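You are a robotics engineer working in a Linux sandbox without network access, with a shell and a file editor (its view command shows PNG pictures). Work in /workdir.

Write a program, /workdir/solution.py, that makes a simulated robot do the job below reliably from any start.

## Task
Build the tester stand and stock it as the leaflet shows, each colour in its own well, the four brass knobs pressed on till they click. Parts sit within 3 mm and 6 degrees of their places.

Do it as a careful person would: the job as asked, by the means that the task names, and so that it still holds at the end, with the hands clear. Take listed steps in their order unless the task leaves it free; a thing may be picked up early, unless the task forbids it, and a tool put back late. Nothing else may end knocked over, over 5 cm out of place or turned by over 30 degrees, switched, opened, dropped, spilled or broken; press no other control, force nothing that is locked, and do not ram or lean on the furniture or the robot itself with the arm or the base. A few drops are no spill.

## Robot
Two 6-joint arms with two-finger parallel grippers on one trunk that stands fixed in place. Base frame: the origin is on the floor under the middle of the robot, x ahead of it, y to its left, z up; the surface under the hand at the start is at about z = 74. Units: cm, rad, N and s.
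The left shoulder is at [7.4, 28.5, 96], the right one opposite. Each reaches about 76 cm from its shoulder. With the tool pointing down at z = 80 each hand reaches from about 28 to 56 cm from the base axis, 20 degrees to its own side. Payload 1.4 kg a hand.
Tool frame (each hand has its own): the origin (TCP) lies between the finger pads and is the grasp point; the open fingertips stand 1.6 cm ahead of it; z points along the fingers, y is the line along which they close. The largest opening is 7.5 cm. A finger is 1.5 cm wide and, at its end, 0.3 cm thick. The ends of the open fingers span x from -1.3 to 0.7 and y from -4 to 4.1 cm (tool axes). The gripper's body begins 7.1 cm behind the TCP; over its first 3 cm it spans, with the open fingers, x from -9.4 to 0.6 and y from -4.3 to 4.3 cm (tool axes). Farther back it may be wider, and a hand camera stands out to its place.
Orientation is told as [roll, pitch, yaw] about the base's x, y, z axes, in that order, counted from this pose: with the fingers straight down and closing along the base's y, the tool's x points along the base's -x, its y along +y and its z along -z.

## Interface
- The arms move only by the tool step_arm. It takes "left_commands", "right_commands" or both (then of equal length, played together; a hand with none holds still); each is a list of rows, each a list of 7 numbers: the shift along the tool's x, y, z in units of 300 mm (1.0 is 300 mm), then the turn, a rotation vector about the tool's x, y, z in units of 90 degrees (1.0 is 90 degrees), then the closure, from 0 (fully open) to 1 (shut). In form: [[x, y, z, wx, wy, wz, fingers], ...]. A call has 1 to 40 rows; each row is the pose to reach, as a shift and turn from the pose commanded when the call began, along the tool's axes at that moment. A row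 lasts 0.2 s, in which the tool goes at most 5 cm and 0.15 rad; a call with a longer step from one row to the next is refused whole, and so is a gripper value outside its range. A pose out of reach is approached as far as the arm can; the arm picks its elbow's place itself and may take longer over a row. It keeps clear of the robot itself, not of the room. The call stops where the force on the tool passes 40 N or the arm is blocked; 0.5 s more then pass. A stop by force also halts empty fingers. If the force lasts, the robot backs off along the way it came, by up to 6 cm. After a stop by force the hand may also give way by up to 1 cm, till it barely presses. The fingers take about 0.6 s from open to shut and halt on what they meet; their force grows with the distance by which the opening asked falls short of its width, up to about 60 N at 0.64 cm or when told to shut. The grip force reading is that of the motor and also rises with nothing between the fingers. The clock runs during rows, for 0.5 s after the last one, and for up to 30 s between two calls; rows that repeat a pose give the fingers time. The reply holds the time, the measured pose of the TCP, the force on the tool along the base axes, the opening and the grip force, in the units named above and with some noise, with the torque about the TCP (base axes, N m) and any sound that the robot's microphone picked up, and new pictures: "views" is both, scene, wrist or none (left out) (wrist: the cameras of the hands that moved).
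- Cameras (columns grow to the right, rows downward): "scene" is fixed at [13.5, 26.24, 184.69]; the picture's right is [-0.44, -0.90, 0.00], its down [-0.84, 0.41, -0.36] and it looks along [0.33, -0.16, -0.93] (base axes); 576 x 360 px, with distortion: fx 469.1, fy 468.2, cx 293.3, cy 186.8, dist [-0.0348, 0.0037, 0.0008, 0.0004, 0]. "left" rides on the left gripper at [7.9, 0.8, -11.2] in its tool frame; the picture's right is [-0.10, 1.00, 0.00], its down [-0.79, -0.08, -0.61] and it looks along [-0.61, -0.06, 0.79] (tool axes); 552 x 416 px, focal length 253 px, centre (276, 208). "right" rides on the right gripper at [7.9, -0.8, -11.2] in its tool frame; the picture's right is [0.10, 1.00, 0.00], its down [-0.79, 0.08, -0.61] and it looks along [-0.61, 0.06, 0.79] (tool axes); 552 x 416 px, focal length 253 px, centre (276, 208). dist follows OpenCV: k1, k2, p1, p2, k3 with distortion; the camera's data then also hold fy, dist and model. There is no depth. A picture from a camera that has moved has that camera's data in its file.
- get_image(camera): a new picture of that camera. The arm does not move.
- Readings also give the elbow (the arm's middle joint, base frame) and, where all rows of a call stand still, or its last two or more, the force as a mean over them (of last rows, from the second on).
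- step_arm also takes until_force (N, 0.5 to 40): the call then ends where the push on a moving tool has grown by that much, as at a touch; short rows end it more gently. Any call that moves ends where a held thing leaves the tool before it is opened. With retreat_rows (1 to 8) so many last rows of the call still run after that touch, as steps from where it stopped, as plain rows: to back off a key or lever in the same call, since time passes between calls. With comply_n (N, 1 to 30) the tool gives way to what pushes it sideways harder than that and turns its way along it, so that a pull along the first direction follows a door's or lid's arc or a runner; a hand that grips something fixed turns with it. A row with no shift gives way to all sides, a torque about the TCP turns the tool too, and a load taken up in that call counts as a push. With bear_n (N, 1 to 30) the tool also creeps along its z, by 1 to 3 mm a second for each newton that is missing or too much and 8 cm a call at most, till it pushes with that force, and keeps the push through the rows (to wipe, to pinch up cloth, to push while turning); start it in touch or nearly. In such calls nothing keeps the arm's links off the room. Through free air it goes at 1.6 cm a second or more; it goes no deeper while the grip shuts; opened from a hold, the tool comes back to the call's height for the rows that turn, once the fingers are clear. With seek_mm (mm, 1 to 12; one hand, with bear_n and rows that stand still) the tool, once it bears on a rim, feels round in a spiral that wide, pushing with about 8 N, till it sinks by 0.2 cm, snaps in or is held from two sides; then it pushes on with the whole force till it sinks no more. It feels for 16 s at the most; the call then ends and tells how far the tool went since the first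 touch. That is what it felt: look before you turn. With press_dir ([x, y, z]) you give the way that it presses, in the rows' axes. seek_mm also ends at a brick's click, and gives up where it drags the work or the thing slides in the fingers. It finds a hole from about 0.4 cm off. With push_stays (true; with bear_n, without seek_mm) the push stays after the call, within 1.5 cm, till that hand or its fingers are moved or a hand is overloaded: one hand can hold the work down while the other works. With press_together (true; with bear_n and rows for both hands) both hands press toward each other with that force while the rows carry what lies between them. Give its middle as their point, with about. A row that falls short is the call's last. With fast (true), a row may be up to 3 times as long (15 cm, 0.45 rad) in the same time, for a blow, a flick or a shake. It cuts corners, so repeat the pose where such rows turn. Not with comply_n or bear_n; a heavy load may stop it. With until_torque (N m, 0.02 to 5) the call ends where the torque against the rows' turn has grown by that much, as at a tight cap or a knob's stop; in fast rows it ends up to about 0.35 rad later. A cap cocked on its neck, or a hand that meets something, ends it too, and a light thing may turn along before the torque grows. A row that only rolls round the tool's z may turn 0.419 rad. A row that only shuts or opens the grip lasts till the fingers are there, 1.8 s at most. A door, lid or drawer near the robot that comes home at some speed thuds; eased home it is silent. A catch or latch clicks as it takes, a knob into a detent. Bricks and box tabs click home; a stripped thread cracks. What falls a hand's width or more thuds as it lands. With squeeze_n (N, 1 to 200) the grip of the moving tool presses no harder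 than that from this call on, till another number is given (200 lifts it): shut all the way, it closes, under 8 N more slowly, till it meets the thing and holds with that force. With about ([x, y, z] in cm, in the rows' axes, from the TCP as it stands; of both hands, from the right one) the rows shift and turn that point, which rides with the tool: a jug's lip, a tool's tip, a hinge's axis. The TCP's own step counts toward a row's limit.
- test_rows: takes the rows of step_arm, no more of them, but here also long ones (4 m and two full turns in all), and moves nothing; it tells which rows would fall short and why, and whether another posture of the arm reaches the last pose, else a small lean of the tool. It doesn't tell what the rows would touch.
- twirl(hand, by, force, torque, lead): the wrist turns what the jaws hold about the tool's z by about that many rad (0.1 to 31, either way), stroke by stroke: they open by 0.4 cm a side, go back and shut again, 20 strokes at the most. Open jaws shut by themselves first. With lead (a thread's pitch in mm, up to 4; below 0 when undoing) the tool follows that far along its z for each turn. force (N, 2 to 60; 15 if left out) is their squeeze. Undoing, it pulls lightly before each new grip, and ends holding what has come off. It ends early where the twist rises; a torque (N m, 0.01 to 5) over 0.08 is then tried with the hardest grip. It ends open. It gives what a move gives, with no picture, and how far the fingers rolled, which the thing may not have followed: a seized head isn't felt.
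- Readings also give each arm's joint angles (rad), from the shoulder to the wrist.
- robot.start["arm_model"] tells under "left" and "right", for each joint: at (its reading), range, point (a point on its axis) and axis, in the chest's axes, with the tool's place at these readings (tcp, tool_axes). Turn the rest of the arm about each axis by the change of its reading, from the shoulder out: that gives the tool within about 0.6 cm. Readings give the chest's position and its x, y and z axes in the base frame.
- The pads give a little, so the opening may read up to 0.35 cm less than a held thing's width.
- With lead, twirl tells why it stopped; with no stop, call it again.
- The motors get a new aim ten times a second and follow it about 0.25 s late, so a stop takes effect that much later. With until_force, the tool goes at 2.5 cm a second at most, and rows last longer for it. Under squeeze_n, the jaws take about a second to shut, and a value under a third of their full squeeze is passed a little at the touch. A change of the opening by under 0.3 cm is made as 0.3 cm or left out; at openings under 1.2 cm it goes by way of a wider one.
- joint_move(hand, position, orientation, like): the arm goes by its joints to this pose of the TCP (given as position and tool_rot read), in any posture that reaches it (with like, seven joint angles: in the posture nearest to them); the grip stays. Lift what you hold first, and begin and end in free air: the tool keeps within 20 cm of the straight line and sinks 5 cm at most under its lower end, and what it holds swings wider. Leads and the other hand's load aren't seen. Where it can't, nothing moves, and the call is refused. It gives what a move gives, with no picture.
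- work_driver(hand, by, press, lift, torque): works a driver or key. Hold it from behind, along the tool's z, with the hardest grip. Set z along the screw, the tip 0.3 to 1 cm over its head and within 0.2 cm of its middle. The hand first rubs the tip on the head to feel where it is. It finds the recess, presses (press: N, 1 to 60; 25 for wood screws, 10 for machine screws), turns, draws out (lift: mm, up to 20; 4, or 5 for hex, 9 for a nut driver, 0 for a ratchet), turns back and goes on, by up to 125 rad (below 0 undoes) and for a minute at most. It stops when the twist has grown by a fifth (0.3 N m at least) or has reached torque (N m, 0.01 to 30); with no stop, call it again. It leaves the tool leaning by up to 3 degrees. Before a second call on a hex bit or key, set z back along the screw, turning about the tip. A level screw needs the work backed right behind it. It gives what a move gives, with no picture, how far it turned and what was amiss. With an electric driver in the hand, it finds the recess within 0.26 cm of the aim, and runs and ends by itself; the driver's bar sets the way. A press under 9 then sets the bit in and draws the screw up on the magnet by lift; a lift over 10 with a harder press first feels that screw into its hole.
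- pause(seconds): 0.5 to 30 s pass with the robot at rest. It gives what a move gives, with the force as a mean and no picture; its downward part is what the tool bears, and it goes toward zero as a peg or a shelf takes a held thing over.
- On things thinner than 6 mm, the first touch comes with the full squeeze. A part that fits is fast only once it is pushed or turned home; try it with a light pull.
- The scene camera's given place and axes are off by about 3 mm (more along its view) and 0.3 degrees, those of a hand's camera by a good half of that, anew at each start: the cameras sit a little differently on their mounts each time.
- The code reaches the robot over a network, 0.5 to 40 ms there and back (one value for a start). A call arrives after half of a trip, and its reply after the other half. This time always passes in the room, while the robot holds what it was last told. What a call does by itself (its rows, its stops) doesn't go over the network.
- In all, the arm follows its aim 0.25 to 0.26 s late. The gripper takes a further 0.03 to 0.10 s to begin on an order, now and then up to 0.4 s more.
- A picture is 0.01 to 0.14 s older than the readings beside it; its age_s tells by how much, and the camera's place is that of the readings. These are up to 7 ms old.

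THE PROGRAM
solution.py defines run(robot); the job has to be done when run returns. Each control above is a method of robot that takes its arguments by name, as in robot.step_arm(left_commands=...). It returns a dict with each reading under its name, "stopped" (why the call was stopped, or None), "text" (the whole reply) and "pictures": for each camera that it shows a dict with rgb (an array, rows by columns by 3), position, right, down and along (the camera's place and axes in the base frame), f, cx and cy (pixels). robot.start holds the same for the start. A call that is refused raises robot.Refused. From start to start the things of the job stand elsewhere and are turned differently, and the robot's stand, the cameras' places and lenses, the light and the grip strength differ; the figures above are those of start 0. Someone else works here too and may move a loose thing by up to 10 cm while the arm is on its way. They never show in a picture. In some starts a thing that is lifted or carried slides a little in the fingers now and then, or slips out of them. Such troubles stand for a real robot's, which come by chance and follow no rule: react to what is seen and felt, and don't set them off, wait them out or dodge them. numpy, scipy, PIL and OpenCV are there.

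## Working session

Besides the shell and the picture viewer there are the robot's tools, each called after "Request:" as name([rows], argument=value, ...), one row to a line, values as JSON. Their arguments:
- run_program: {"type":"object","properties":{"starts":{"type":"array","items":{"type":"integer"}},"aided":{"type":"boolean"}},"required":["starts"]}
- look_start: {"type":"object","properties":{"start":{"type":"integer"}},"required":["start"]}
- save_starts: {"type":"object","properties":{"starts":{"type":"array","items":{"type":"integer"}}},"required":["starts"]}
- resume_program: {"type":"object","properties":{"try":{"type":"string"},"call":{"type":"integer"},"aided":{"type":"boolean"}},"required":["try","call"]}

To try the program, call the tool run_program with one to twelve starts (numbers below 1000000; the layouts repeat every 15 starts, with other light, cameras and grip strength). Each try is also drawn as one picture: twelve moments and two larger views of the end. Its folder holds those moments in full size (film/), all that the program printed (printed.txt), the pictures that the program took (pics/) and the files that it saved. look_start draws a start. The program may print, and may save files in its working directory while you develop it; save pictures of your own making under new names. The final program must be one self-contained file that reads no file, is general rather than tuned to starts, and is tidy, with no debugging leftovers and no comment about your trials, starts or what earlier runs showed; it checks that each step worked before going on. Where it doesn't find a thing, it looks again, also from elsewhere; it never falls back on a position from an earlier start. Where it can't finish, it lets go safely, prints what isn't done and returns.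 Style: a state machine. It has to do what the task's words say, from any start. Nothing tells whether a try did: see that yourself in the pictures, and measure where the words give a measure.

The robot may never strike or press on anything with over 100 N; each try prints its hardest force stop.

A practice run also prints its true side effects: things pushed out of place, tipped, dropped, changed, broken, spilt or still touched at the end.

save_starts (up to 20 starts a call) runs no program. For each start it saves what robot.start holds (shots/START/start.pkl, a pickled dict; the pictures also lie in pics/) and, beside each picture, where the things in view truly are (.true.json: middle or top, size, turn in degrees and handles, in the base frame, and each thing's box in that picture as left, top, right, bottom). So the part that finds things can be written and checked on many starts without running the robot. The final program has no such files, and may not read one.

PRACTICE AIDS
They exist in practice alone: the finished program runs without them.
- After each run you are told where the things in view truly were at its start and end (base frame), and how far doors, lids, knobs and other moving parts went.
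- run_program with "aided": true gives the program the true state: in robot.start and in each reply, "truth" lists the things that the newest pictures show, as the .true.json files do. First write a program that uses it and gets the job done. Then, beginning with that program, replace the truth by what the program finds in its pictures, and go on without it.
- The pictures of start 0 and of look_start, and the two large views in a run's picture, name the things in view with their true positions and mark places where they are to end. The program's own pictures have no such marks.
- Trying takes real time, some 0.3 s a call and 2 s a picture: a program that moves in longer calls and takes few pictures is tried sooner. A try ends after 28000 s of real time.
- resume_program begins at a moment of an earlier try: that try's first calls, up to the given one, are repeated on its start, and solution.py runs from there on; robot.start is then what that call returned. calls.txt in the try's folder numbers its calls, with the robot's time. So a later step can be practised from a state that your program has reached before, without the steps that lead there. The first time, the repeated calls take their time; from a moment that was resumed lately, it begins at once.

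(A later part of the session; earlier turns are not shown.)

```bash
cd /workdir && cat src/60_arm.py
```

```text
# ---------------------------------------------------------------- moving the arms

HAND_MIDDLE = (-3.0, 0.0, -10.0)
DOWNWARD, LONGEST_LEAD = np.eye(6)[1], 11.2
HAND_CORNERS = [(8.9, 0, -12.3), (0, 2, -1), (0, -2, -1)]
TRUNK = Shape(boxes=[(-20, -70, 0, 15.5, 70, 86)], rods=[(x, y, 6.0, 80, 100) for x, y, _ in SHOULDER.values()])


class Trouble(Exception):
    """Something did not go as it should."""


class NoWay(Trouble):
    """A move was given up before it began."""


class Arm(Limb):
    """A soft arm: a joint only moves while its command leads it by enough to overcome its friction."""

    STIFFNESS = np.array([80.0, 80.0, 80.0, 10.0, 10.0, 10.0])
    FRICTION = np.array([4.3, 1.7, 12, 8.6, 10.5, 10.6]) / 1000
    FRICTION_PER_CM = np.array([0, 0.48, 0, 0.8, 0.6, 0]) / 1000
    SMALLEST_STEP = np.array([2.5, 4, 4, 3, 3, 3]) / 1000
    RUN_UP = np.array([7, 8, 8, 14, 14, 12]) / 1000
    HEADING = np.array([1, 1, -1, -1, 1, 1])

    def __init__(self, body, side):
        super().__init__(body.belief, side)
        self.body, self.drift = body, np.zeros(6)
        self.command = self.load = self.white = None
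        self.closure, self.synced = 0.0, False

    @property
    def other(self):
        return self.body.right if self.side == "left" else self.body.left

    def spheres(self, q, width, load):
        """Centres (a row for each set of joints) and radii of spheres that cover arm, hand and load."""
        own = hand_spheres(width)
        if load and self.load:
            points = apply(self.load.place, self.load.shape.edges[::4, :3])
            own = np.vstack([own, np.c_[points, np.full(len(points), 0.1)]])
        centres = np.concatenate([apply(self.pose_at(q), own[:, :3]), apply(self.stand, link_spheres(self.side, q + self.offsets))], -2)
        return centres, np.r_[own[:, 3], np.full(5, LINK_RADIUS)]

    def clearance(self, q, things, width=None, load=True, cap=3.0, other_at=None):
        """The least gap, at each set of joints, to the table, the things and the other arm at the joints given for it."""
        centres, radii = self.spheres(q, self.width if width is None else width, load)
        gaps = np.minimum(clearance(centres, radii, [t for t in things if t is not self.load], cap), (centres[..., 2] - radii).min(1) - TABLE)
        corners = apply(forward(self.side, q), HAND_CORNERS)
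        gaps = np.minimum(gaps, TRUNK.distance(corners.reshape(-1, 3)).reshape(len(q), -1).min(1) - 2.6)
        return gaps if other_at is None else np.minimum(gaps, self.gap_to_other(q, other_at))

    def gap_to_other(self, q, other_at):
        """The room, at each set of joints, beyond what the robot keeps between its arms; it keeps more round the wrists and links."""
        (mine, radii), (theirs, sizes) = self.spheres(q, self.width, True), self.other.spheres(other_at, self.other.width, True)
        a, b = ((r > 0.9) | (np.arange(len(r)) % 5 == 0) for r in (radii, sizes))
        return (norm(mine[:, a, None] - theirs[b], axis=-1) - 1.5 * (radii[a, None] + sizes[b])).min((1, 2)) - 3.0

    def rows(self, commands):
        back = inv(forward(self.side, self.command))
        scale = np.repeat([30, np.pi / 2], 3)
        return [[*map(float, untwist(back @ forward(self.side, q)) / scale), self.closure] for q in commands]

    def play(self, commands, **options):
        """Sends joint commands, a row for each and more where a step would be too long."""
        rows = [self.command]
        for q in commands:
            q = within_reach(q)
            step = untwist(inv(forward(self.side, rows[-1])) @ forward(self.side, q))
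            parts = int(max(norm(step[:3]) / 4.3, norm(step[3:]) / 0.13)) + 1
            rows += list(np.linspace(rows[-1], q, parts + 1)[1:])
        for first in range(1, len(rows), 40):
            chunk = rows[first:first + 40]
            reply = self.body.call("step_arm", **{f"{self.side}_commands": self.rows(chunk)}, **options)
            self.command = chunk[-1]
            if reply["stopped"] or "out of reach" in reply["text"]:
                self.body.lose_commands()
                raise Trouble(f"the {self.side} arm {reply['stopped'] or 'fell short'}")
            if self.load and not self.holds(self.load):
                raise Trouble(f"the {self.load.name} has slipped out")

    def sync(self):
        """Sets the command anew, in free air, so that it is known exactly."""
        command = within_reach(self.command_for(self.q), 0.03)
        T = forward(self.side, command)
        angles = Rotation.from_matrix(T[:3, :3] @ TOOL_DOWN).as_euler("xyz")
        with suppress(NoWay):
            reply = self.body.call("joint_move", hand=self.side, position=T[:3, 3].tolist(), orientation=angles.tolist())
            self.command, self.synced = command, True
            if reply["stopped"]:
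                self.body.lose_commands()

    def lead_against(self, q, force, point, torque=(0, 0, 0)):
        """The lead with which the joints exert a force at a point, and a torque in N cm."""
        return np.r_[force, torque] @ self.jacobian(q, point) / 100 / self.STIFFNESS

    def command_for(self, q, heading=0):
        """The command that brings the joints to q when they come with the signs of heading; for zero, that keeps them there."""
        pose = self.pose_at(q)
        levers = np.abs(self.jacobian(q, apply(pose, HAND_MIDDLE))[2])
        command = q + self.drift + np.sign(heading) * (self.FRICTION + self.FRICTION_PER_CM * levers)
        if self.load:
            command += self.lead_against(q, self.load.grip.weight * UP, apply(pose @ self.load.place, self.load.shape.middle))
        return command

    def lever(self, point):
        """How far a point on the tool sinks for a radian of the shoulder."""
        return -self.jacobian(self.q, point)[2, 1]

    def follow(self, path, rest=2):
        """Takes the joints through a path; those with next to nothing to do stay where they are."""
        path = np.vstack([self.q, path])
        idle = np.abs(path - self.q).max(0) < self.SMALLEST_STEP
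        path[:, idle] = self.q[idle]
        commands = [self.command_for(q, q - before) for before, q in zip(path, path[1:])]
        self.via = [q for q in path[1:-1] if norm(q - path[-1]) > 0.05]
        self.play(commands + commands[-1:] * rest)

    def approach(self, goal):
        """Backs off the joints that have to move, toward the robot, and brings them in from there; learns from what they miss."""
        moving = goal != self.q
        heading = self.HEADING * moving
        run_up, goal = self.RUN_UP * heading, goal + self.lag * moving + self.PLAY * heading
        self.via = [goal - 2 * run_up]
        self.play([self.command_for(goal - run_up, -heading)] * 2
                  + [self.command_for(goal - share * run_up, heading) for share in (1, 0.5, 0, 0, 0)])
        self.drift += 0.25 * moving * np.clip(goal - self.q, -self.RUN_UP, self.RUN_UP)
        self.drift = np.clip(self.drift, -self.RUN_UP, self.RUN_UP)

    def straight(self, pose, pace=0.6, rest=2):
        """Moves the tool along a straight line, by pace cm a row."""
        start = self.pose
        step = untwist(inv(start) @ pose)
        count = int(max(norm(step[:3]), 25 * norm(step[3:])) / pace) + 1
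        path = self.joints_for(np.array([start @ twist(step * share) for share in np.arange(1, count + 1) / count]))
        if joint_room(path).min() < -0.1:
            raise NoWay(f"the {self.side} arm can't reach")
        self.follow(path, rest)

    def withdraw(self, distance):
        """Backs the hand away, as nearly along its way out as the arm reaches."""
        inward = (SHOULDER[self.side] - self.pose[:3, 3]) * (1, 1, 0)
        poses = frame(p=np.outer((0, 0.2, 0.4, 0.7), distance * inward / norm(inward))) @ backed(self.pose, distance)
        self.straight(poses[np.minimum(joint_room(self.joints_for(poses)), 0).argmax()], pace=0.9)

    def travel(self, goal, things):
        if not self.synced:
            self.sync()
        stops = route(self, goal, things)
        path = []
        for start, end in zip(stops, stops[1:]):
            count = int(sweep(self, start, end) / 2.6 + 2.5)
            shares = np.arange(1, count + 1) / count
            path += list(start + np.outer(shares - 0.6 * np.sin(2 * np.pi * shares) / (2 * np.pi), end - start))
        self.follow(path, rest=3)

    def nearest(self, rider, goal, leeway, free):
        """The joints that bring a frame riding on the tool nearest to the goal when only the free ones move, and the miss in leeways."""
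        q = self.q.copy()
        for _ in range(3):
            T = self.pose_at(q) @ rider
            miss = untwist(inv(T) @ goal) / leeway
            J = block_diag(T[:3, :3].T, T[:3, :3].T) @ self.jacobian(q, T[:3, 3]) / leeway[:, None]
            q[free] += np.linalg.pinv(J[:, free]) @ miss
        return q, norm(miss)

    def miss(self, rider, goal, leeway, hover):
        """How far the rider is off the goal; from a hover, how far it would be once the shoulder alone had lowered it."""
        height = (self.pose @ rider - goal)[2, 3]
        if hover and not 0.35 * hover < height < 1.8 * hover:
            return np.inf
        return self.nearest(rider, goal, leeway, [1] if hover else [])[1]

    def aim(self, rider, goal, leeway, hover=0.0):
        """Works at the miss until it is small, with no more joints than need be, since each comes to rest a little at random."""
        for attempt in range(10):
            if self.miss(rider, goal, leeway, hover) < 1 + 0.06 * attempt:
                break
            for free in ([0, 4, 5], [3], [0, 3, 4, 5], [1, 2, 3], [0, 1, 2, 3, 4, 5]):
                q, miss = self.nearest(rider, goal, leeway, sorted({*free, 1}) if hover else free)
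                if miss < 0.7:
                    break
            if hover:
                q[1] -= hover / self.lever(goal[:3, 3])
                if 1 not in free and abs(q[1] - self.q[1]) * self.lever(goal[:3, 3]) < 0.4 * hover:
                    q[1] = self.q[1]
            self.approach(q)

    def bear(self, goal, force, point, rows=2):
        """Heads for the goal, and presses down with a force at a point on the tool once there."""
        heading = np.where(np.abs(goal - self.q) < self.SMALLEST_STEP, 0, goal - self.q)
        command = self.command_for(goal, heading) + self.lead_against(goal, -force * UP, point)
        self.play([(self.command + command) / 2] + [command] * (rows - 1))

    def push(self, goal, force, point):
        """Presses down hard. Where that takes too long a lead, the push leans toward the line from the wrist, where the arm is stiffer."""
        stiff = point - apply(self.stand, linkage(self.side, goal + self.offsets)[1][3])
        for share in np.linspace(0, 1, 11):
            lead = self.lead_against(goal, -force * (UP + share * stiff * (1, 1, 0) / stiff[2]), point)
            command = self.command_for(goal, lead) + lead
            if norm((self.pose_at(command) - self.pose)[:3, 3]) < LONGEST_LEAD:
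                break
        self.play([command] * 2)

    def wiggle(self, goal, force, point, sideways, arm_length):
        """Eases off, then presses down lightly while a sideways force goes round and a twist goes to and fro."""
        command = self.command_for(goal, DOWNWARD) + self.lead_against(goal, -force * UP, point)
        leads = [self.lead_against(goal, sideways * np.array([np.cos(a), np.sin(a), 0]), point, sideways * arm_length * np.sin(0.75 * a) * UP)
                 for a in np.arange(16) * np.pi / 4]
        self.play([self.command_for(goal, -DOWNWARD)] * 2 + [command + lead for lead in leads] + [command] * 2)

    def sink(self, landing, depth):
        """Lowers the load to the landing and on into its seat, wiggling it where it stalls. Returns how deep it went."""
        def gone():
            return ((top - self.pose) @ self.load.place)[2, 3]

        top, stalls = self.pose_at(landing), 0
        point = (top @ self.load.place)[:3, 3]
        self.follow([(self.q + landing) / 2, landing + DOWNWARD * 0.2 / self.lever(point)], rest=0)
        while gone() < depth + 0.3 and stalls <= (0 if gone() > depth - min(0.3, 0.4 * depth) else 5 if gone() > 0.1 else 3):
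            before = gone()
            goal = self.joints_for(shift(z=-before - (0.05 if stalls else 0.15 if before < 0.1 else 0.45)) @ top)
            if stalls:
                self.wiggle(goal, 1.5, point, 1.0 + 0.8 * stalls, 3 + 0.6 * self.load.shape.high[:2].max())
            else:
                self.bear(goal, 2.0, point)
            stalls = 0 if gone() - before > (0.15 if stalls else 0.06) else stalls + 1
        return gone()

    def set_down(self):
        """Lowers the load until something bears it."""
        for _ in range(60):
            before, point = self.pose[2, 3], (self.pose @ self.load.place)[:3, 3]
            self.bear(self.joints_for(shift(z=-0.6) @ self.pose), 1.0, point, rows=3)
            if before - self.pose[2, 3] < 0.1:
                break

    def drag(self, poses):
        """Takes the tool through poses against friction, adding to each joint's lead what it falls short."""
        extra, most = np.zeros(6), np.array([7, 7, 5, 3, 3, 1.5]) / self.STIFFNESS
        for goal in self.joints_for(poses):
            command = self.command_for(goal, goal - self.q) + extra
            self.play([(self.command + command) / 2, command, command])
            extra = np.clip(extra + 0.6 * (goal - self.q), -most, most)

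    def rest(self, rows=1, **options):
        """Takes the strain off the joints."""
        self.play([self.command_for(self.q)] * rows, **options)

    def set_opening(self, width):
        """The opening that the fingers are to take with the next rows."""
        self.closure = max(0.0, 1 - width / 7.5)

    def holds(self, thing):
        return self.closure == 1 and abs(self.width - thing.grip.size) < 0.28

    def shut(self, squeeze):
        self.closure = 1.0
        self.rest(6, squeeze_n=squeeze)


class Body:
    """Both arms and the line to the robot."""

    def __init__(self, robot, belief):
        self.robot, self.belief, self.clicked = robot, belief, False
        self.left, self.right = self.arms = Arm(self, "left"), Arm(self, "right")
        self.read(robot.start)
        self.lose_commands()

    def lose_commands(self):
        """At the start and after a stop, all that is known of either arm's command is that it is near the reading."""
        for arm in self.arms:
            arm.command, arm.synced = arm.q, False

    def read(self, reply):
        for arm in self.arms:
            arm.read(reply)
        self.clicked |= any(sound in str(reply.get("heard")) for sound in ("snap", "click"))
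        return reply

    def call(self, control, **arguments):
        try:
            return self.read(getattr(self.robot, control)(**arguments))
        except self.robot.Refused as refusal:
            raise NoWay(f"{control} was refused: {refusal}") from None

    def picture(self, data, arm):
        picture = Picture(data, arm, arm.white)
        picture.block_fingers(arm.other, 5)
        centres, radii = arm.other.spheres(arm.other.q, arm.other.width, False)
        picture.block_spheres(centres[radii > 0.9], radii[radii > 0.9] + 0.6)
        arm.white = picture.white
        return picture

    def pictures(self, *arms):
        reply = self.call("step_arm", views="wrist", **{f"{arm.side}_commands": arm.rows([arm.command]) for arm in arms})
        return [self.picture(reply["pictures"][arm.side], arm) for arm in arms]
```

```bash
cd /workdir && cat src/10_geom.py src/20_kin.py src/30_shapes.py src/32_parts.py
```

```text
from contextlib import suppress
from enum import Enum, auto
from functools import cached_property

import cv2
import numpy as np
from scipy.linalg import block_diag
from scipy.optimize import linear_sum_assignment
from scipy.spatial.transform import Rotation

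TABLE = 74.0
UP = np.array([0.0, 0.0, 1.0])
rad = np.radians
norm = np.linalg.norm


# ---------------------------------------------------------------- rigid motions
# Poses are 4 x 4 matrices in cm; most of these functions also take stacks of them.

def rot_about(axis, angle):
    i, j = (axis + 1) % 3, (axis + 2) % 3
    R = np.zeros(np.shape(angle) + (3, 3))
    R[..., axis, axis] = 1
    R[..., i, i] = R[..., j, j] = np.cos(angle)
    R[..., j, i] = np.sin(angle)
    R[..., i, j] = -R[..., j, i]
    return R


def rot_x(angle):
    return rot_about(0, angle)


def rot_y(angle):
    return rot_about(1, angle)


def rot_z(angle):
    return rot_about(2, angle)


def rot(vector):
    return cv2.Rodrigues(np.asarray(vector, float))[0]


def rotvec(R):
    return Rotation.from_matrix(R).as_rotvec()


def frame(R=np.eye(3), p=(0, 0, 0)):
    T = np.zeros(np.broadcast_shapes(R.shape[:-2], np.shape(p)[:-1]) + (4, 4))
    T[..., :3, :3], T[..., :3, 3], T[..., 3, 3] = R, p, 1
    return T


def shift(x=0.0, y=0.0, z=0.0):
    return frame(p=np.stack(np.broadcast_arrays(x, y, z), -1))


def flat(x, y, yaw=0.0, z=TABLE):
    return shift(x, y, z) @ frame(rot_z(yaw))


def inv(T):
    back = np.swapaxes(T[..., :3, :3], -1, -2)
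    return frame(back, -(back @ T[..., :3, 3:])[..., 0])


def apply(T, points):
    points = np.asarray(points, float)
    moved = points @ np.swapaxes(T[..., :3, :3], -1, -2)
    return moved + (T[..., :3, 3] if points.ndim == 1 else T[..., None, :3, 3])


def twist(x):
    """The motion made of a shift x[:3] and a rotation vector x[3:]."""
    return frame(rot(x[3:]), x[:3])


def untwist(T):
    return np.r_[T[:3, 3], rotvec(T[:3, :3])]


def adjoint(T):
    """Carries a small twist from T's own axes into its parent's."""
    A = np.zeros((6, 6))
    A[:3, :3] = A[3:, 3:] = T[:3, :3]
    A[:3, 3:] = np.cross(T[:3, 3], T[:3, :3].T).T
    return A


def spreads(shifts, turns):
    """A twist's covariance from standard deviations in cm and degrees."""
    return np.diag(np.r_[np.broadcast_to(shifts, 3), rad(np.broadcast_to(turns, 3))] ** 2 + 1e-10)


def yaw_of(T):
    return np.arctan2(T[..., 1, 0], T[..., 0, 0])


def tilt_of(T):
    return np.arccos(np.clip(T[..., 2, 2], -1, 1))


def wrap(angle):
    return (angle + np.pi) % (2 * np.pi) - np.pi


def grid(*axes):
    """Every combination of the given values, as one flat array for each axis."""
    return [a.ravel() for a in np.meshgrid(*[np.atleast_1d(a).astype(float) for a in axes], indexing="ij")]


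# ---------------------------------------------------------------- arm kinematics
# Joints: swing, shoulder, elbow, wrist pitch, wrist bend, roll; the same signs on both arms.

TOOL_DOWN = np.diag([-1.0, 1.0, -1.0])
SHOULDER = {"left": np.array([6.0, 30.0, 96.0]), "right": np.array([6.0, -30.0, 96.0])}
MIRROR = {"left": 1.0, "right": -1.0}
UPPER_ARM, FOREARM, WRIST_LINK = 26.4, np.array([24.5, 0.0, 6.0]), 7.4
WRIST_IN_TOOL = np.array([-4.4, 0.0, -16.63])
JOINT_LOW = np.array([-2.5, -1.535, 0.245, -1.535, -1.535, -2.059])
JOINT_HIGH = np.array([2.5, 2.059, 3.054, 1.535, 1.535, 2.059])


def linkage(side, q):
    """The tool's pose, and each joint's point and axis."""
    R1 = rot_z(q[..., 0])
    R2 = R1 @ rot_y(q[..., 1])
    R3 = R2 @ rot_y(q[..., 2] - np.pi / 2)
    R4 = R3 @ rot_y(q[..., 3] - np.pi / 2)
    R5 = R4 @ rot_x(-q[..., 4])
    R6 = R5 @ rot_z(-q[..., 5]) @ TOOL_DOWN
    shoulder = SHOULDER[side] + 2.0 * R1[..., 0]
    elbow = shoulder + UPPER_ARM * R2[..., 2]
    pitch = elbow + R3 @ FOREARM
    wrist = pitch - WRIST_LINK * R4[..., 2]
    points = np.stack([SHOULDER[side] + 0 * shoulder, shoulder, elbow, pitch, wrist, wrist], -2)
    axes = np.stack([R1[..., 2], R1[..., 1], R1[..., 1], R1[..., 1], -R4[..., 0], -R5[..., 2]], -2)
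    return frame(R6, wrist - R6 @ WRIST_IN_TOOL), points, axes


def forward(side, q):
    return linkage(side, q)[0]


def jacobian(side, q, point):
    """How a point that rides on the tool shifts (rows 0 to 2) and turns (3 to 5) with each joint."""
    _, points, axes = linkage(side, q)
    return np.vstack([np.cross(axes, point - points).T, axes.T])


def inverse(side, T):
    """The joints for a tool pose; beyond the arm's reach, the elbow comes out under its limit."""
    x, y, z = np.moveaxis(apply(T, WRIST_IN_TOOL) - SHOULDER[side], -1, 0)
    swing = np.arctan2(y, x)
    along = (rot_z(-swing) @ T[..., :3, :3])[..., 2]
    bend = -np.arcsin(np.clip(along[..., 1], -1, 1))
    lean = np.arctan2(-along[..., 0], -along[..., 2])
    out, up = np.hypot(x, y) - 2.0 + WRIST_LINK * np.sin(lean), z + WRIST_LINK * np.cos(lean)
    forearm = norm(FOREARM)
    cosine = (out ** 2 + up ** 2 - UPPER_ARM ** 2 - forearm ** 2) / (2 * UPPER_ARM * forearm)
    fold = np.arccos(np.clip(cosine, -1, 1))
    elbow = fold + np.arctan2(FOREARM[2], FOREARM[0])
    shoulder = np.arctan2(out, up) - np.arctan2(forearm * np.sin(fold), UPPER_ARM + forearm * np.cos(fold))
    rest = np.swapaxes(rot_z(swing) @ rot_y(lean) @ rot_x(-bend), -1, -2) @ T[..., :3, :3] @ TOOL_DOWN
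    pitch = lean - shoulder - elbow + np.pi
    return np.stack([swing, shoulder, elbow - 2 * np.maximum(cosine - 1, 0), pitch, bend, -yaw_of(rest)], -1)


def joint_room(q):
    """How far the tightest joint is from where it stops being of use, in rad."""
    return np.minimum(q - JOINT_LOW - [0, 0.7, 0.17, 0, 0.15, 0], JOINT_HIGH - q - [0, 0, 0.4, 0, 0.15, 0]).min(-1)


def within_reach(q, margin=0.0):
    return np.clip(q, JOINT_LOW + 0.02 + margin, JOINT_HIGH - 0.02 - margin)


def tool_pose(position, yaw=0.0, pitch=0.0):
    """Fingers down, then leant forward by pitch and turned to face yaw."""
    return frame(rot_z(yaw) @ rot_y(-np.asarray(pitch)) @ TOOL_DOWN, position)


# ---------------------------------------------------------------- shapes of the things

def line(a, b, step=0.5):
    """Samples along a straight edge: rows of point and direction."""
    a, b = np.array(a, float), np.array(b, float)
    length = norm(b - a)
    trim = min(0.2, length / 3)
    at = np.linspace(trim, length - trim, max(2, int(length / step)))
    along = (b - a) / length
    return np.hstack([a + at[:, None] * along, np.tile(along, (len(at), 1))])


def outline(corners, step=0.5):
    return np.vstack([line(a, b, step) for a, b in zip(corners, corners[1:] + corners[:1])])


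def oblong(x, y, z, half_x, half_y, step=0.5):
    return outline([(x + i * half_x, y + j * half_y, z) for i, j in ((-1, -1), (1, -1), (1, 1), (-1, 1))], step)


def ring(x, y, z, radius, count=20):
    a = np.arange(count) * 2 * np.pi / count
    return np.c_[x + radius * np.cos(a), y + radius * np.sin(a), z + 0 * a, -np.sin(a), np.cos(a), 0 * a]


def block(half_x, half_y, top, bottom=0.0, step=0.5):
    uprights = [line((x, y, bottom), (x, y, top), step) for x in (-half_x, half_x) for y in (-half_y, half_y)]
    return np.vstack([oblong(0, 0, z, half_x, half_y, step) for z in (bottom, top)] + uprights)


class Shape:
    """Edges to look for, and solids that hide and obstruct, about the middle of a thing's underside.

    boxes: (x0, y0, z0, x1, y1, z1). rods: upright cylinders (x, y, radius, z0, z1).
    flanks: stretches of rod (the same five numbers) whose two sides show as edges. glass: rods that hide nothing.
    spots: for each colour, points that show it. crisp: the least share of its edges that a picture of it shows.
    """

    def __init__(self, edges=(), boxes=(), rods=(), flanks=(), glass=(), spots=None, crisp=0.75):
        self.edges = np.vstack(edges) if len(edges) else np.zeros((0, 6))
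        self.boxes = np.array(boxes, float).reshape(-1, 6)
        self.rods = np.array(rods, float).reshape(-1, 5)
        self.flanks = np.array(flanks, float).reshape(-1, 5)
        self.all_rods = np.vstack([self.rods, np.reshape(glass, (-1, 5))])
        self.spots, self.crisp = spots or {}, crisp
        around = [(x - r, y - r, z0, x + r, y + r, z1) for x, y, r, z0, z1 in self.all_rods]
        corners = np.vstack([self.boxes, np.reshape(around, (-1, 6))]).reshape(-1, 3)
        self.low, self.high = corners.min(0), corners.max(0)
        self.middle = (self.low + self.high) / 2

    def edges_from(self, eye):
        found = [self.edges]
        for x, y, radius, z0, z1 in self.flanks:
            to_eye = eye[:2] - (x, y)
            turn = np.arccos(min(1.0, radius / norm(to_eye)))
            for a in np.arctan2(to_eye[1], to_eye[0]) + np.array([turn, -turn]):
                px, py = x + radius * np.cos(a), y + radius * np.sin(a)
                found.append(line((px, py, z0 - 0.1), (px, py, z1 + 0.1), 0.15))
        return np.vstack(found)

    def hides(self, points, eye, inset=0.06):
        ray = points - eye
        ray[np.abs(ray) < 1e-9] = 1e-9
        hidden = np.zeros(len(points), bool)
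        for box in self.boxes:
            a, b = (box[:3] + inset - eye) / ray, (box[3:] - inset - eye) / ray
            enter, leave = np.minimum(a, b).max(1), np.maximum(a, b).min(1)
            hidden |= (enter < leave) & (enter < 1) & (leave > 0)
        for x, y, radius, z0, z1 in self.rods:
            start = eye[:2] - (x, y)
            a, b = (ray[:, :2] ** 2).sum(1), ray[:, :2] @ start
            root = np.sqrt(np.maximum(b * b - a * (start @ start - (radius - inset) ** 2), 0))
            low, high = (z0 + inset - eye[2]) / ray[:, 2], (z1 - inset - eye[2]) / ray[:, 2]
            enter = np.maximum((-b - root) / a, np.minimum(low, high))
            leave = np.minimum((-b + root) / a, np.maximum(low, high))
            hidden |= (enter < leave) & (enter < 1) & (leave > 0)
        return hidden

    def distance(self, points):
        """How far each point is from the solids; below zero inside."""
        least = np.full(len(points), np.inf)
        for box in self.boxes:
            gap = np.maximum(box[:3] - points, points - box[3:])
            least = np.minimum(least, norm(np.maximum(gap, 0), axis=1) + np.minimum(gap.max(1), 0))
        for x, y, radius, z0, z1 in self.all_rods:
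            gap = np.c_[norm(points[:, :2] - (x, y), axis=1) - radius, np.maximum(z0 - points[:, 2], points[:, 2] - z1)]
            least = np.minimum(least, norm(np.maximum(gap, 0), axis=1) + np.minimum(gap.max(1), 0))
        return least


def slab(half_x, half_y, height):
    return -half_x, -half_y, 0, half_x, half_y, height



def wells(x, ys, z, radius, count=20):
    return [ring(x, y, z - 0.04, radius, count) for y in ys]


def lattice(xs, ys, zs):
    return np.column_stack(grid(xs, ys, zs))


def stepped_panel():
    profile = [(-5.5, 0), (5.5, 0), (5.5, HIGH_STEP), (-0.1, HIGH_STEP), (-0.1, LOW_STEP), (-5.5, LOW_STEP)]
    edges = [outline([(x, y, z) for x, z in profile]) for y in (-0.6, 0.6)]
    edges += [line((x, -0.6, z), (x, 0.6, z), 0.3) for x, z in profile]
    edges += [ring(x, 0, z, 0.29, 10) for x, z in PINS]
    return Shape(edges, [slab(5.5, 0.6, LOW_STEP), (-0.1, -0.6, 0, 5.5, 0.6, HIGH_STEP)],
                 [(x, 0, 0.3, z, z + PIN) for x, z in PINS], [(x, 0, 0.29, z + 0.1, z + PIN - 0.3) for x, z in PINS],
                 spots={"shaded walnut": np.vstack([lattice((-4, -1), 0, 3), lattice((1, 4), 0, 7.5)])})


def tester_bottle(colour):
    rings = ((8.24, 0.86, 16), (6.3, 0.86, 16), (3.81, 1.565, 24), (1.98, 1.565, 24), (0.98, 1.29, 20))
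    return Shape([ring(0, 0, *r) for r in rings], rods=[(0, 0, 0.85, 5.5, 8.2), (0, 0, 1.3, 1.0, 5.3), (0, 0, 1.57, 1.98, 3.81)],
                 flanks=[(0, 0, 0.86, 6.5, 8.0), (0, 0, 1.29, 4.0, 4.9), (0, 0, 1.565, 2.1, 3.7)],
                 glass=[(0, 0, 1.54, 0, 5.9)], spots={colour: lattice(0, (-0.4, 0.4), (3.9, 6.0, 7.0, 8.0))}, crisp=0.55)


def printed_leaflet():
    rules = [line((0, -20.1, z), (0, 20.1, z), 1.5) for z in (9.45, 18.25, 27.0)]
    sheet = outline([(0, -21.05, 0), (0, 21.05, 0), (0, 21.05, 30.1), (0, -21.05, 30.1)], 1.0)
    plan = outline([(0, -7.4, 1.15), (0, -17.85, 1.15), (0, -17.85, 8.0), (0, -7.4, 8.0)], 0.3)
    return Shape([sheet, plan] + rules, [(0, -21.05, 0, 0.3, 21.05, 30.1)],
                 spots={"print": lattice(0, (-8.2, -11.4, -13.8, -16.2), (1.6, 3.2))})


BASE_TOP, SHELF_TOP, RACK_TOP, TRAY_TOP = 2.4, 1.4, 2.0, 1.8
SLOT_X, SIDE_YS, WELL_YS = 3.0, (12.5, -12.5), (7.0, 0.0, -7.0)
FRONT_ROW_X, JAR_Y, HOLDER_YS = -6.6, 9.0, (-10.0, -6.0, -2.0, 2.0)
LOW_STEP, HIGH_STEP, PIN = 4.6, 9.0, 2.2
PINS = ((-2.85, LOW_STEP), (2.25, HIGH_STEP))
UPPER_HOLE_X, UPPER_WELL_X, BOARD_SLOT_X = -0.5, -0.72, 1.9
POCKET_YS, TRAY_YS = (-11.55, -6.05), (6.75, 2.25, -2.25, -6.75)
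PANEL_DEPTH, BOARD_DEPTH, WELL_DEPTH, JAR_DEPTH, PEG = 1.6, 1.1, 0.9, 0.8, 1.2
PLAN_DOTS = [(0, y, z) for z in (6.35, 4.6) for y in (-10.15, -12.6, -15.08)]
BLANK_PAPER = (0, -6.3, 5.5)

BASE = Shape([block(9.8, 15.0, BASE_TOP, 0.3)] + wells(FRONT_ROW_X, [JAR_Y], BASE_TOP, 2.19, 24)
             + [oblong(SLOT_X, y, BASE_TOP - 0.03, 5.57, 0.67) for y in SIDE_YS]
             + wells(FRONT_ROW_X, HOLDER_YS, BASE_TOP, 0.31, 8), [slab(9.8, 15.0, BASE_TOP)],
             spots={"walnut": lattice((-8.8, -3.5, 3, 8.8), (-14, -7, 0, 7, 14), BASE_TOP)})
PANEL = stepped_panel()
SHELF_SPOTS = {"maple": lattice((-1.6, 0.8), (-13.5, -10, -3.5, 3.5, 10, 13.5), SHELF_TOP)}
PLAIN_SHELF = Shape([block(2.5, 14.5, SHELF_TOP)] + wells(0, SIDE_YS, SHELF_TOP, 0.35, 10) + wells(0, WELL_YS, SHELF_TOP, 1.63),
                    [slab(2.5, 14.5, SHELF_TOP)], spots=SHELF_SPOTS)
SLOTTED_SHELF = Shape([block(2.8, 14.5, SHELF_TOP), oblong(BOARD_SLOT_X, 0, SHELF_TOP - 0.03, 0.25, 8.08)]
                      + wells(UPPER_HOLE_X, SIDE_YS, SHELF_TOP, 0.35, 10) + wells(UPPER_WELL_X, WELL_YS, SHELF_TOP, 1.63),
                      [slab(2.8, 14.5, SHELF_TOP)], spots=SHELF_SPOTS)
BOARD = Shape([block(0.2, 8.0, 12.5)], [slab(0.2, 8.0, 12.5)], spots={"maroon": lattice(-0.2, (-7, -2.5, 2.5, 7), (2.6, 5, 7, 11.8))})
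RACK = Shape([block(6.3, 13.25, RACK_TOP)] + [oblong(0, y, RACK_TOP - 0.03, 5.6, 0.7) for y in POCKET_YS],
             [slab(6.3, 13.25, RACK_TOP)], spots={"grey": lattice(-5, (-2, 3, 8, 12), RACK_TOP)}, crisp=0.7)
TRAY = Shape([block(4.2, 9.0, TRAY_TOP)], [slab(4.2, 9.0, TRAY_TOP)],
             spots={"grey": lattice((-3.4, 0.5), (-8.3, -4.5, 0, 4.5, 8.3), TRAY_TOP)}, crisp=0.68)
KNOB = Shape([ring(0, 0, 0, 0.675, 28), ring(0, 0, 1.74, 0.59, 20)], rods=[(0, 0, 0.68, 0, 1.75)],
             flanks=[(0, 0, 0.675, 0.1, 1.0), (0, 0, 0.66, 1.3, 1.6)], spots={"brass": lattice(0, 0, (0.5, 1.2))})
HOLDER = Shape([ring(0, 0, PEG, 0.6, 24), ring(0, 0, 3.4, 0.6, 24)] + [line((0, y, 3.8), (0, y, 8.4), 0.3) for y in (-0.36, 0.36)],
               [(-0.07, -0.35, 3.4, 0.07, 0.35, 8.4)], [(0, 0, 0.6, PEG, 3.4), (0, 0, 0.28, 0, PEG)],
               [(0, 0, 0.6, PEG + 0.1, 3.3), (0, 0, 0.27, 0.3, PEG - 0.1)], spots={"grey": lattice(0, 0, (1.8, 2.8))})
JAR = Shape([ring(0, 0, z, r, 24) for z, r in ((4.95, 2.04), (3.73, 2.07), (2.9, 2.1), (1.66, 2.1), (0.1, 2.05))],
            rods=[(0, 0, 2.08, 0, 5.0)], flanks=[(0, 0, 2.06, 0.4, 1.6), (0, 0, 2.07, 4.0, 4.7)],
            spots={"lid": lattice((-1, 1), (-1, 1), 4.95), "coffee": lattice(-1.9, (-0.8, 0, 0.8), (0.9, 3.3)),
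                   "label": lattice(-1.95, (-0.8, 0, 0.8), 2.3)}, crisp=0.65)
STAND = Shape(boxes=[slab(9.8, 15.0, BASE_TOP), (-2.5, -14.5, 0, 8.6, 14.5, 8.5), (2.9, -14.5, 0, 8.6, 14.5, 13.0)])
LEAFLET = printed_leaflet()
EASEL = Shape(boxes=[(0.5, -21, 0, 15.0, 21, 0.5)], crisp=0.7)
```

```bash
cd /workdir && cat src/35_belief.py src/50_plan.py
```

```text
# ---------------------------------------------------------------- what is known, and how well

class Belief:
    """One Kalman filter over the errors in the poses of arms, cameras and things.

    Each member has a slot in the error vector, tells how its pose (a twist in its own axes)
    depends on that vector, and takes corrections.
    """

    def __init__(self):
        self.members, self.covariance = [], np.zeros((0, 0))

    def join(self, member, covariance):
        self.members.append(member)
        self.covariance = block_diag(self.covariance, covariance)
        return slice(len(self.covariance) - len(covariance), len(self.covariance))

    def spread(self, H):
        return H @ self.covariance @ H.T

    def learn(self, H, prior, x, posterior):
        """Takes in that H times the errors, once spread as prior, has been narrowed to x and posterior."""
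        gain = np.linalg.solve(prior, H @ self.covariance).T
        self.covariance -= gain @ (prior - posterior) @ gain.T
        self.covariance = (self.covariance + self.covariance.T) / 2
        for member in self.members:
            member.correct(gain[member.slot] @ x)

    def measure(self, H, x, deviation):
        self.learn(H, self.spread(H) + deviation ** 2 * np.eye(len(x)), x, 0)

    def loosen(self, slot, covariance, kept=1.0):
        self.covariance[slot] *= kept
        self.covariance[:, slot] *= kept
        self.covariance[slot, slot] += covariance

    def redefine(self, slot, H):
        F = np.eye(len(self.covariance))
        F[slot] = H
        self.covariance = F @ self.covariance @ F.T


class Thing:
    """Something whose place is kept relative to what carries it: another thing, an arm, or the table (None)."""

    def __init__(self, belief, name, shape=None, grip=None):
        self.belief, self.name, self.shape, self.grip = belief, name, shape, grip
        self.place = self.carrier = self.seat = self.home = None
        self.shoved = False
        self.slot = belief.join(self, spreads(0, 0))

    @property
    def root(self):
        return self.carrier.root if isinstance(self.carrier, Thing) else self

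    @property
    def known(self):
        return self.root.place is not None

    @property
    def pose(self):
        return self.place if self.carrier is None else self.carrier.pose @ self.place

    def sensitivity(self):
        if self.carrier is None:
            H = np.zeros((6, len(self.belief.covariance)))
        else:
            H = adjoint(inv(self.place)) @ self.carrier.sensitivity()
        H[:, self.slot] += np.eye(6)
        return H

    def sensitivity_from(self, other):
        """The same for the pose as seen from another member."""
        return self.sensitivity() - adjoint(inv(self.pose) @ other.pose) @ other.sensitivity()

    def correct(self, change):
        if self.place is not None:
            self.place = self.place @ twist(change)

    def loosen(self, covariance):
        self.belief.loosen(self.slot, covariance)

    def put(self, carrier, place, covariance):
        self.carrier, self.place = carrier, place
        self.belief.loosen(self.slot, covariance, kept=0.0)
        return self

    def forget(self):
        self.seat = None
        self.put(None, None, spreads(0, 0))

    def hand_over(self, carrier):
        self.belief.redefine(self.slot, self.sensitivity_from(carrier))
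        self.carrier, self.place = carrier, inv(carrier.pose) @ self.pose

    def slip(self, cm, degrees):
        """The spread of a held thing that slides between the pads."""
        to_own = adjoint(inv(self.place) @ frame(p=PINCH))
        return to_own @ spreads((cm, 0.1 * cm, cm), (degrees / 8, degrees, degrees / 8)) @ to_own.T

    def pinched_by(self, arm, hold):
        """Hands the thing to an arm whose fingers have centred it and squared it up; hold is the tool's pose as meant."""
        self.hand_over(arm)
        to_own = adjoint(inv(self.place) @ frame(p=PINCH))
        self.loosen(to_own @ spreads((0.06, 0.3, 0.06), (2, 0.6, 2)) @ to_own.T)
        if self.grip.round:
            points = [(0, 0, apply(hold, PINCH)[2] + z) for z in (-1, 1)]
        else:
            points = apply(hold, PINCH + np.array([(-1, 0, -1), (1, 0, -1), (0, 0, 1)]))
        across = self.place[1, :3]
        H = np.c_[np.tile(across, (len(points), 1)), np.cross(points, across)] @ self.sensitivity_from(arm)
        self.belief.measure(H, -apply(self.place, points)[:, 1], 0.015)


class Limb:
    """An arm's true pose from its readings.

    Each joint is off by a constant and the whole arm by a small motion, which about cancel for a hand over the middle of the table.
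    Each joint also lags by its gear's play, and the tool is off by a twist that changes as the arm moves.
    """

    OFFSETS = np.array([0.012, 0.012, 0.03, 0.06, 0.035, 0.06])
    PLAY = np.array([2.8, 1.2, 0.4, 0.6, 1.7, 1.1]) / 1000
    MOUNT, FLEX, JITTER = spreads(0.3, (0.2, 0.7, 0)), spreads(0.12, 0.28), spreads(0.03, 0.08)

    def __init__(self, belief, side):
        self.belief, self.side, self.q, self.width = belief, side, None, None
        self.offsets, self.mount, self.flex, self.lag = np.zeros((4, 6))
        self.middle, self.via = np.array([40, MIRROR[side] * 29, 94]), []
        causes = block_diag(np.diag(self.OFFSETS), np.sqrt(self.MOUNT))
        causes[6:9, :6] = -jacobian(side, inverse(side, tool_pose(self.middle)), self.middle)[:3] * self.OFFSETS
        self.slot = belief.join(self, block_diag(causes @ causes.T, self.FLEX))
        self.camera = Thing(belief, "camera").put(self, nominal_mount(side), spreads(0.15, 0.22))

    @property
    def stand(self):
        return frame(p=self.middle) @ twist(self.mount) @ frame(p=-self.middle)

    def pose_at(self, q):
        return self.stand @ forward(self.side, q + self.offsets + self.lag) @ twist(self.flex)

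    def joints_for(self, pose):
        return inverse(self.side, inv(self.stand) @ pose @ inv(twist(self.flex))) - self.offsets - self.lag

    def jacobian(self, q, point):
        return jacobian(self.side, q + self.offsets, apply(inv(self.stand), point))

    @property
    def pose(self):
        return self.pose_at(self.q)

    def sensitivity(self):
        pose, H = self.pose, np.zeros((6, len(self.belief.covariance)))
        joints = block_diag(pose[:3, :3].T, pose[:3, :3].T) @ self.jacobian(self.q, pose[:3, 3])
        H[:, self.slot] = np.hstack([joints, adjoint(inv(pose) @ frame(p=self.middle)), np.eye(6)])
        return H

    def correct(self, change):
        self.offsets, self.mount, self.flex = np.array([self.offsets, self.mount, self.flex]) + change.reshape(3, 6)

    def read(self, reply):
        angles = Rotation.from_euler("xyz", reply[f"{self.side}_tool_rot"])
        q = inverse(self.side, frame(angles.as_matrix() @ TOOL_DOWN, reply[f"{self.side}_position"]))
        before = q if self.q is None else self.q
        for step in np.diff([before, *self.via, q], axis=0):
            self.lag = np.clip(self.lag - step * (np.abs(step) > self.PLAY / 3), -self.PLAY, self.PLAY)
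        moved = norm(q - before)
        kept = np.exp(-moved / 0.9)
        noise = (1 - kept ** 2) * self.FLEX + min(0.1 + moved / 0.01, 1) * self.JITTER
        self.belief.loosen(slice(self.slot.stop - 6, self.slot.stop), noise, kept)
        self.q, self.flex, self.via, self.width = q, kept * self.flex, [], reply[f"{self.side}_width"]


# ---------------------------------------------------------------- room for the hand

PINCH = np.array([0.0, 0.0, 0.7])
LINK_RADIUS = 4.2


def finger_spheres():
    """Along the three ridges of a finger whose inner face is y = 0: rows of centre and radius."""
    z = np.array([1.35, 1.0, 0.6, 0.2, -0.3, -0.9, -1.6, -2.3, -3.0, -3.8, -4.6, -5.4, -6.2])
    radius = np.interp(-z, (-1.35, 1.6, 6.2), (0.15, 0.25, 0.4))
    thick = np.interp(-z, (-1.35, 1.6, 5.2), (0.3, 0.7, 2.4))
    far = np.interp(-z, (-1.5, 1.6, 3.8, 6.2), (-0.7, -3.1, -5.0, -9.2))
    ridges = [(0.65 - radius, thick - radius), (far + radius, radius), ((0.65 + far) / 2, 0.75 * thick - radius)]
    return np.vstack([np.c_[x, y, z, radius] for x, y in ridges])


FINGER_SPHERES = finger_spheres()
BODY_SPHERES = np.vstack([np.c_[lattice(np.linspace(-8.5, -0.3, 4), np.linspace(-3.5, 3.5, 4), -8.1), np.ones(16)],
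                          [(-4.4, 0, -12, 4.4), (-4.4, 0, -16.6, 4.2), (8.9, 0, -12.3, 2.6), (5.2, 0, -13, 1.5), (2, 0, -13, 1.5)]])


def hand_spheres(width):
    finger = FINGER_SPHERES + (0, width / 2, 0, 0)
    return np.vstack([finger, finger * (1, -1, 1, 1), BODY_SPHERES])


def link_spheres(side, q):
    """Centres along the forearm and the wrist's link."""
    points = linkage(side, q)[1]
    share = np.array([0.0, 0.25, 0.5, 0.75, 1.0])[:, None]
    return points[..., 2:3, :] * (1 - share) + points[..., 3:4, :] * share


def clearance(centres, radii, things, cap=3.0):
    """For each row of spheres, the least gap to the things, up to cap."""
    gaps = np.full(centres.shape[:2], float(cap))
    low, high = (centres - radii[:, None]).min((0, 1)) - cap, (centres + radii[:, None]).max((0, 1)) + cap
    for thing in things:
        shape, pose = thing.shape, thing.pose
        middle, size = apply(pose, shape.middle), norm(shape.high - shape.low) / 2
        if (middle + size < low).any() or (middle - size > high).any():
            continue
        own = apply(inv(pose), centres)
        near = np.maximum(shape.low - own, own - shape.high).max(-1) - radii < gaps
        if near.any():
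            gaps[near] = np.minimum(gaps[near], shape.distance(own[near]) - np.broadcast_to(radii, near.shape)[near])
    return gaps.min(1)


def sweep(arm, start, end):
    """Roughly how far the hand goes between two sets of joints."""
    ends = apply(arm.pose_at(np.array([start, end])), [(0, 0, 0), (9, 0, -12), (-9, 0, -7)])
    return max(norm(ends[1] - ends[0], axis=1).max(), 22 * np.abs(end - start).max())


def route(arm, goal, things):
    """Stops on a way to the goal that soon gains room from the things at both ends and keeps it in between."""
    def samples(start, end):
        return np.linspace(start, end, int(sweep(arm, start, end) / 1.5) + 2)

    def side_steps(q):
        pose = arm.pose_at(q)
        back = (SHOULDER[arm.side] - pose[:3, 3]) * (1, 1, 0)
        moves = [up * UP + away * back / norm(back) for up in (0, 3, 7, 12, 18) for away in (0, 4, 9, 16)]
        stops = arm.joints_for(frame(p=np.array(moves)) @ pose)
        return [q] + [stop for stop in stops[1:] if joint_room(stop) > 0]

    def shortfall(path):
        tips = arm.pose_at(path)[:, :3, 3]
        wanted = np.minimum(first + 0.25 * norm(tips - tips[0], axis=1), last + 0.25 * norm(tips - tips[-1], axis=1))
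        gaps = arm.clearance(path, things, other_at=arm.other.q)
        return (np.minimum(wanted, 2.8) - gaps).max() if gaps.min() > min(first, last, 0.7) - 0.1 else np.inf

    first, last = arm.clearance(np.array([arm.q, goal]), things, other_at=arm.other.q) - 0.1
    leaving, arriving = side_steps(arm.q), side_steps(goal)
    ways = [(sweep(arm, arm.q, a) + sweep(arm, a, b) + sweep(arm, b, goal) + 3 * bool(i) + 3 * bool(k), i, k)
            for i, a in enumerate(leaving) for k, b in enumerate(arriving)]
    best, least = None, np.inf
    for _, i, k in sorted(ways)[:150]:
        stops = [arm.q] + leaving[i:i + bool(i)] + arriving[k:k + bool(k)] + [goal]
        short = shortfall(np.vstack([samples(a, b) for a, b in zip(stops, stops[1:])]))
        if short < least - 0.1:
            best, least = stops, short
        if least < 0.1:
            break
    if least > 1.5:
        raise NoWay(f"no clear way for the {arm.side} arm")
    return best


def viewpoint(arm, points, yaw, slope, distance, things, other_at=()):
    """Joints from which the camera sees the points, as nearly as may be from the given bearing, slope and distance.

    They keep clear of the other arm, also at the joints that it is yet to take.
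    """
    middle = points.mean(0)
    turn, tilt, scale = grid(np.arange(-60, 61, 12), (-20, -10, 0, 10, 20), (0.85, 1, 1.2, 1.45))
    poses = tool_pose(np.zeros(3), yaw + rad(turn), rad(66 - slope - tilt))
    in_tool = apply(arm.camera.place, np.outer(scale * distance, (0, -0.24, 0.97)))
    poses[:, :3, 3] = middle - (poses[:, :3, :3] @ in_tool[:, :, None])[..., 0]
    q = arm.joints_for(poses)
    costs = (turn / 25) ** 2 + (tilt / 15) ** 2 + (np.log(scale) / 0.2) ** 2 + 0.5 * q[:, 4] ** 2
    usable = np.flatnonzero(joint_room(q) > 0.1)
    others = [arm.other.q, *other_at]
    theirs, sizes = arm.other.spheres(others[-1], arm.other.width, False)
    best, least = None, np.inf
    for i in usable[np.argsort(costs[usable])]:
        if costs[i] > least:
            break
        if min(arm.gap_to_other(q[i:i + 1], joints)[0] for joints in others) < 2.0 or arm.clearance(q[i:i + 1], things, cap=4)[0] < 3.5:
            continue
        eye = (poses[i] @ arm.camera.place)[:3, 3]
        rays = np.linspace(points, eye, 16)[1:]
        hidden = (norm(rays[:, :, None] - theirs[sizes > 0.9], axis=-1) < sizes[sizes > 0.9] + 0.5).any((0, 2))
        for thing in things:
            hidden |= thing.shape.hides(apply(inv(thing.pose), points), apply(inv(thing.pose), eye))
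        if costs[i] + 8 * hidden.mean() < least:
            best, least = q[i], costs[i] + 8 * hidden.mean()
    return best


def way_out(T):
    """The direction in which an open hand leaves a grasp: between straight up and back along the fingers."""
    way = UP - T[..., :3, 2]
    return way / norm(way, axis=-1, keepdims=True)


def backed(T, distance):
    return frame(p=distance * way_out(T)) @ T


class Grip:
    """The ways to hold one kind of thing: pinch points and tool angles in the thing's axes.

    size is its width between the pads, and stand_off how far the open hand backs away to be clear of it.
    """

    def __init__(self, shape, points, yaws, pitches, size, opening, squeeze, weight=0, stand_off=4.5, balance=None, round_thing=False):
        self.size, self.opening, self.squeeze, self.weight, self.stand_off = size, opening, squeeze, weight, stand_off
        self.round = round_thing
        self.spins = frame(rot_z(rad(np.arange(-180, 180, 7.5) if round_thing else np.zeros(1))))
        index, yaw, pitch = grid(range(len(points)), yaws, pitches)
        at = np.array(points, float)[index.astype(int)]
        poses = tool_pose(at, rad(yaw), rad(pitch)) @ frame(p=-PINCH)
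        lever = 0 if balance is None else norm(at[:, :2] - balance, axis=1)
        costs = ((pitch - 15) / 40) ** 2 + (lever / 3.5) ** 2
        free = [(shape.distance(centres) - BODY_SPHERES[:, 3]).min() > 1 for centres in apply(poses, BODY_SPHERES[:, :3])]
        self.poses, self.costs = poses[free], costs[free]


def awkwardness(arm, poses, lift, grip, things=None):
    """A cost for working at each tool pose: seeing between the fingers, rising by lift and backing away with the fingers open."""
    stages = [shift(z=lift) @ poses, backed(poses, grip.stand_off)]
    if things is not None:
        stages += [shift(z=0.4) @ poses, backed(poses, 2.0)]
    joints = [arm.joints_for(T) for T in stages]
    room = np.min([joint_room(q) for q in joints], 0)
    _, _, elbow, _, bend, roll = np.moveaxis(joints[0], -1, 0)
    costs = 3 * np.maximum(1 - room / 0.3, 0) ** 2 + 10 * np.maximum(1.1 - elbow, 0) ** 2 + 0.5 * bend ** 2 + 0.1 * roll ** 2
    costs[room < 0.03] = np.inf
    usable = np.isfinite(costs)
    if things is not None and usable.any():
        gap = np.min([arm.clearance(q[usable], things, grip.opening, load=False, cap=1.2) for q in joints], 0)
        sight = apply(poses[usable], np.linspace(arm.camera.place[:3, 3], PINCH, 18)[1:-3])
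        costs[usable] += np.where(gap > 0.05, 6 * np.maximum(1 - gap / 0.8, 0) ** 2, np.inf)
        costs[usable] += 2 * np.clip(1 - clearance(sight, np.zeros(14), things, cap=0.7) / 0.7, 0, 1)
    return costs


class Grasp:
    """An arm's best way to hold a thing at several sites, each the thing's pose, how far it is lifted and what is around."""

    def __init__(self, arm, thing, sites):
        grip, total, spins = thing.grip, thing.grip.costs.copy(), []
        for pose, lift, things in sites:
            live = np.isfinite(total)
            costs = np.full((len(total), len(grip.spins)), np.inf)
            costs[live] = awkwardness(arm, (pose @ grip.spins)[None] @ grip.poses[live, None], lift, grip, things)
            total += costs.min(1)
            spins.append(costs.argmin(1))
        best = total.argmin()
        self.arm, self.thing, self.cost = arm, thing, total[best]
        self.holds = [grip.spins[spin[best]] @ grip.poses[best] for spin in spins]


def best_grasp(arms, thing, sites):
    return min((Grasp(arm, thing, sites) for arm in arms), key=lambda grasp: grasp.cost)


PANEL_GRIP = Grip(PANEL, [*lattice((1.2, 2.2, 3.4), 0, (6.5, 7.6)), *lattice((-4, -2.5, -1), 0, 3.2)], 0, range(5, 75, 5),
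                  size=1.2, opening=2.6, squeeze=45, weight=0.6, stand_off=5.5, balance=(0.9, 0))
PLAIN_GRIP = Grip(PLAIN_SHELF, lattice(0, (-2, 0, 2, 4), 1.3), (-90, 90), range(-35, 50, 5),
                  size=5.0, opening=6.8, squeeze=50, weight=1.2, balance=(0, 0))
SLOTTED_GRIP = Grip(SLOTTED_SHELF, lattice(0, (-2, 0, 2, 4), 1.3), (-90, 90), range(-35, 50, 5),
                    size=5.6, opening=7.4, squeeze=50, weight=1.3, balance=(0, 0))
BOARD_GRIP = Grip(BOARD, lattice(0, (0, 2, 3.5, 5, 6.3), (10.5, 9)), -90, range(10, 90, 5),
                  size=0.4, opening=3.6, squeeze=60, weight=0.5, stand_off=5.5, balance=(0, 0))
KNOB_GRIP = Grip(KNOB, [(0, 0, 1.3)], 0, range(10, 60, 5), size=1.36, opening=3.0, squeeze=45, weight=0.1, round_thing=True)
HOLDER_GRIP = Grip(HOLDER, [(0, 0, 2.6)], range(-60, 61, 10), range(10, 60, 5), size=1.2, opening=2.6, squeeze=25, weight=0.1, stand_off=6.5)
TESTER_GRIP = Grip(tester_bottle("red"), [(0, 0, 7.3)], 0, range(10, 65, 5), size=1.7, opening=3.8, squeeze=30, weight=0.5, round_thing=True)
JAR_GRIP = Grip(JAR, [(0, 0, 3.4)], 0, range(10, 60, 5), size=4.15, opening=6.2, squeeze=30, weight=0.7, round_thing=True)
BASE_GRIP = Grip(BASE, [(FRONT_ROW_X, 13.05, BASE_TOP + 0.4)], 0, range(5, 55, 5), size=3.95, opening=5.4, squeeze=60)
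RACK_GRIP = Grip(RACK, lattice((-4.0, -2.0), np.mean(POCKET_YS), RACK_TOP + 0.1), 0, range(10, 58, 3), size=4.1, opening=5.2, squeeze=60)
```

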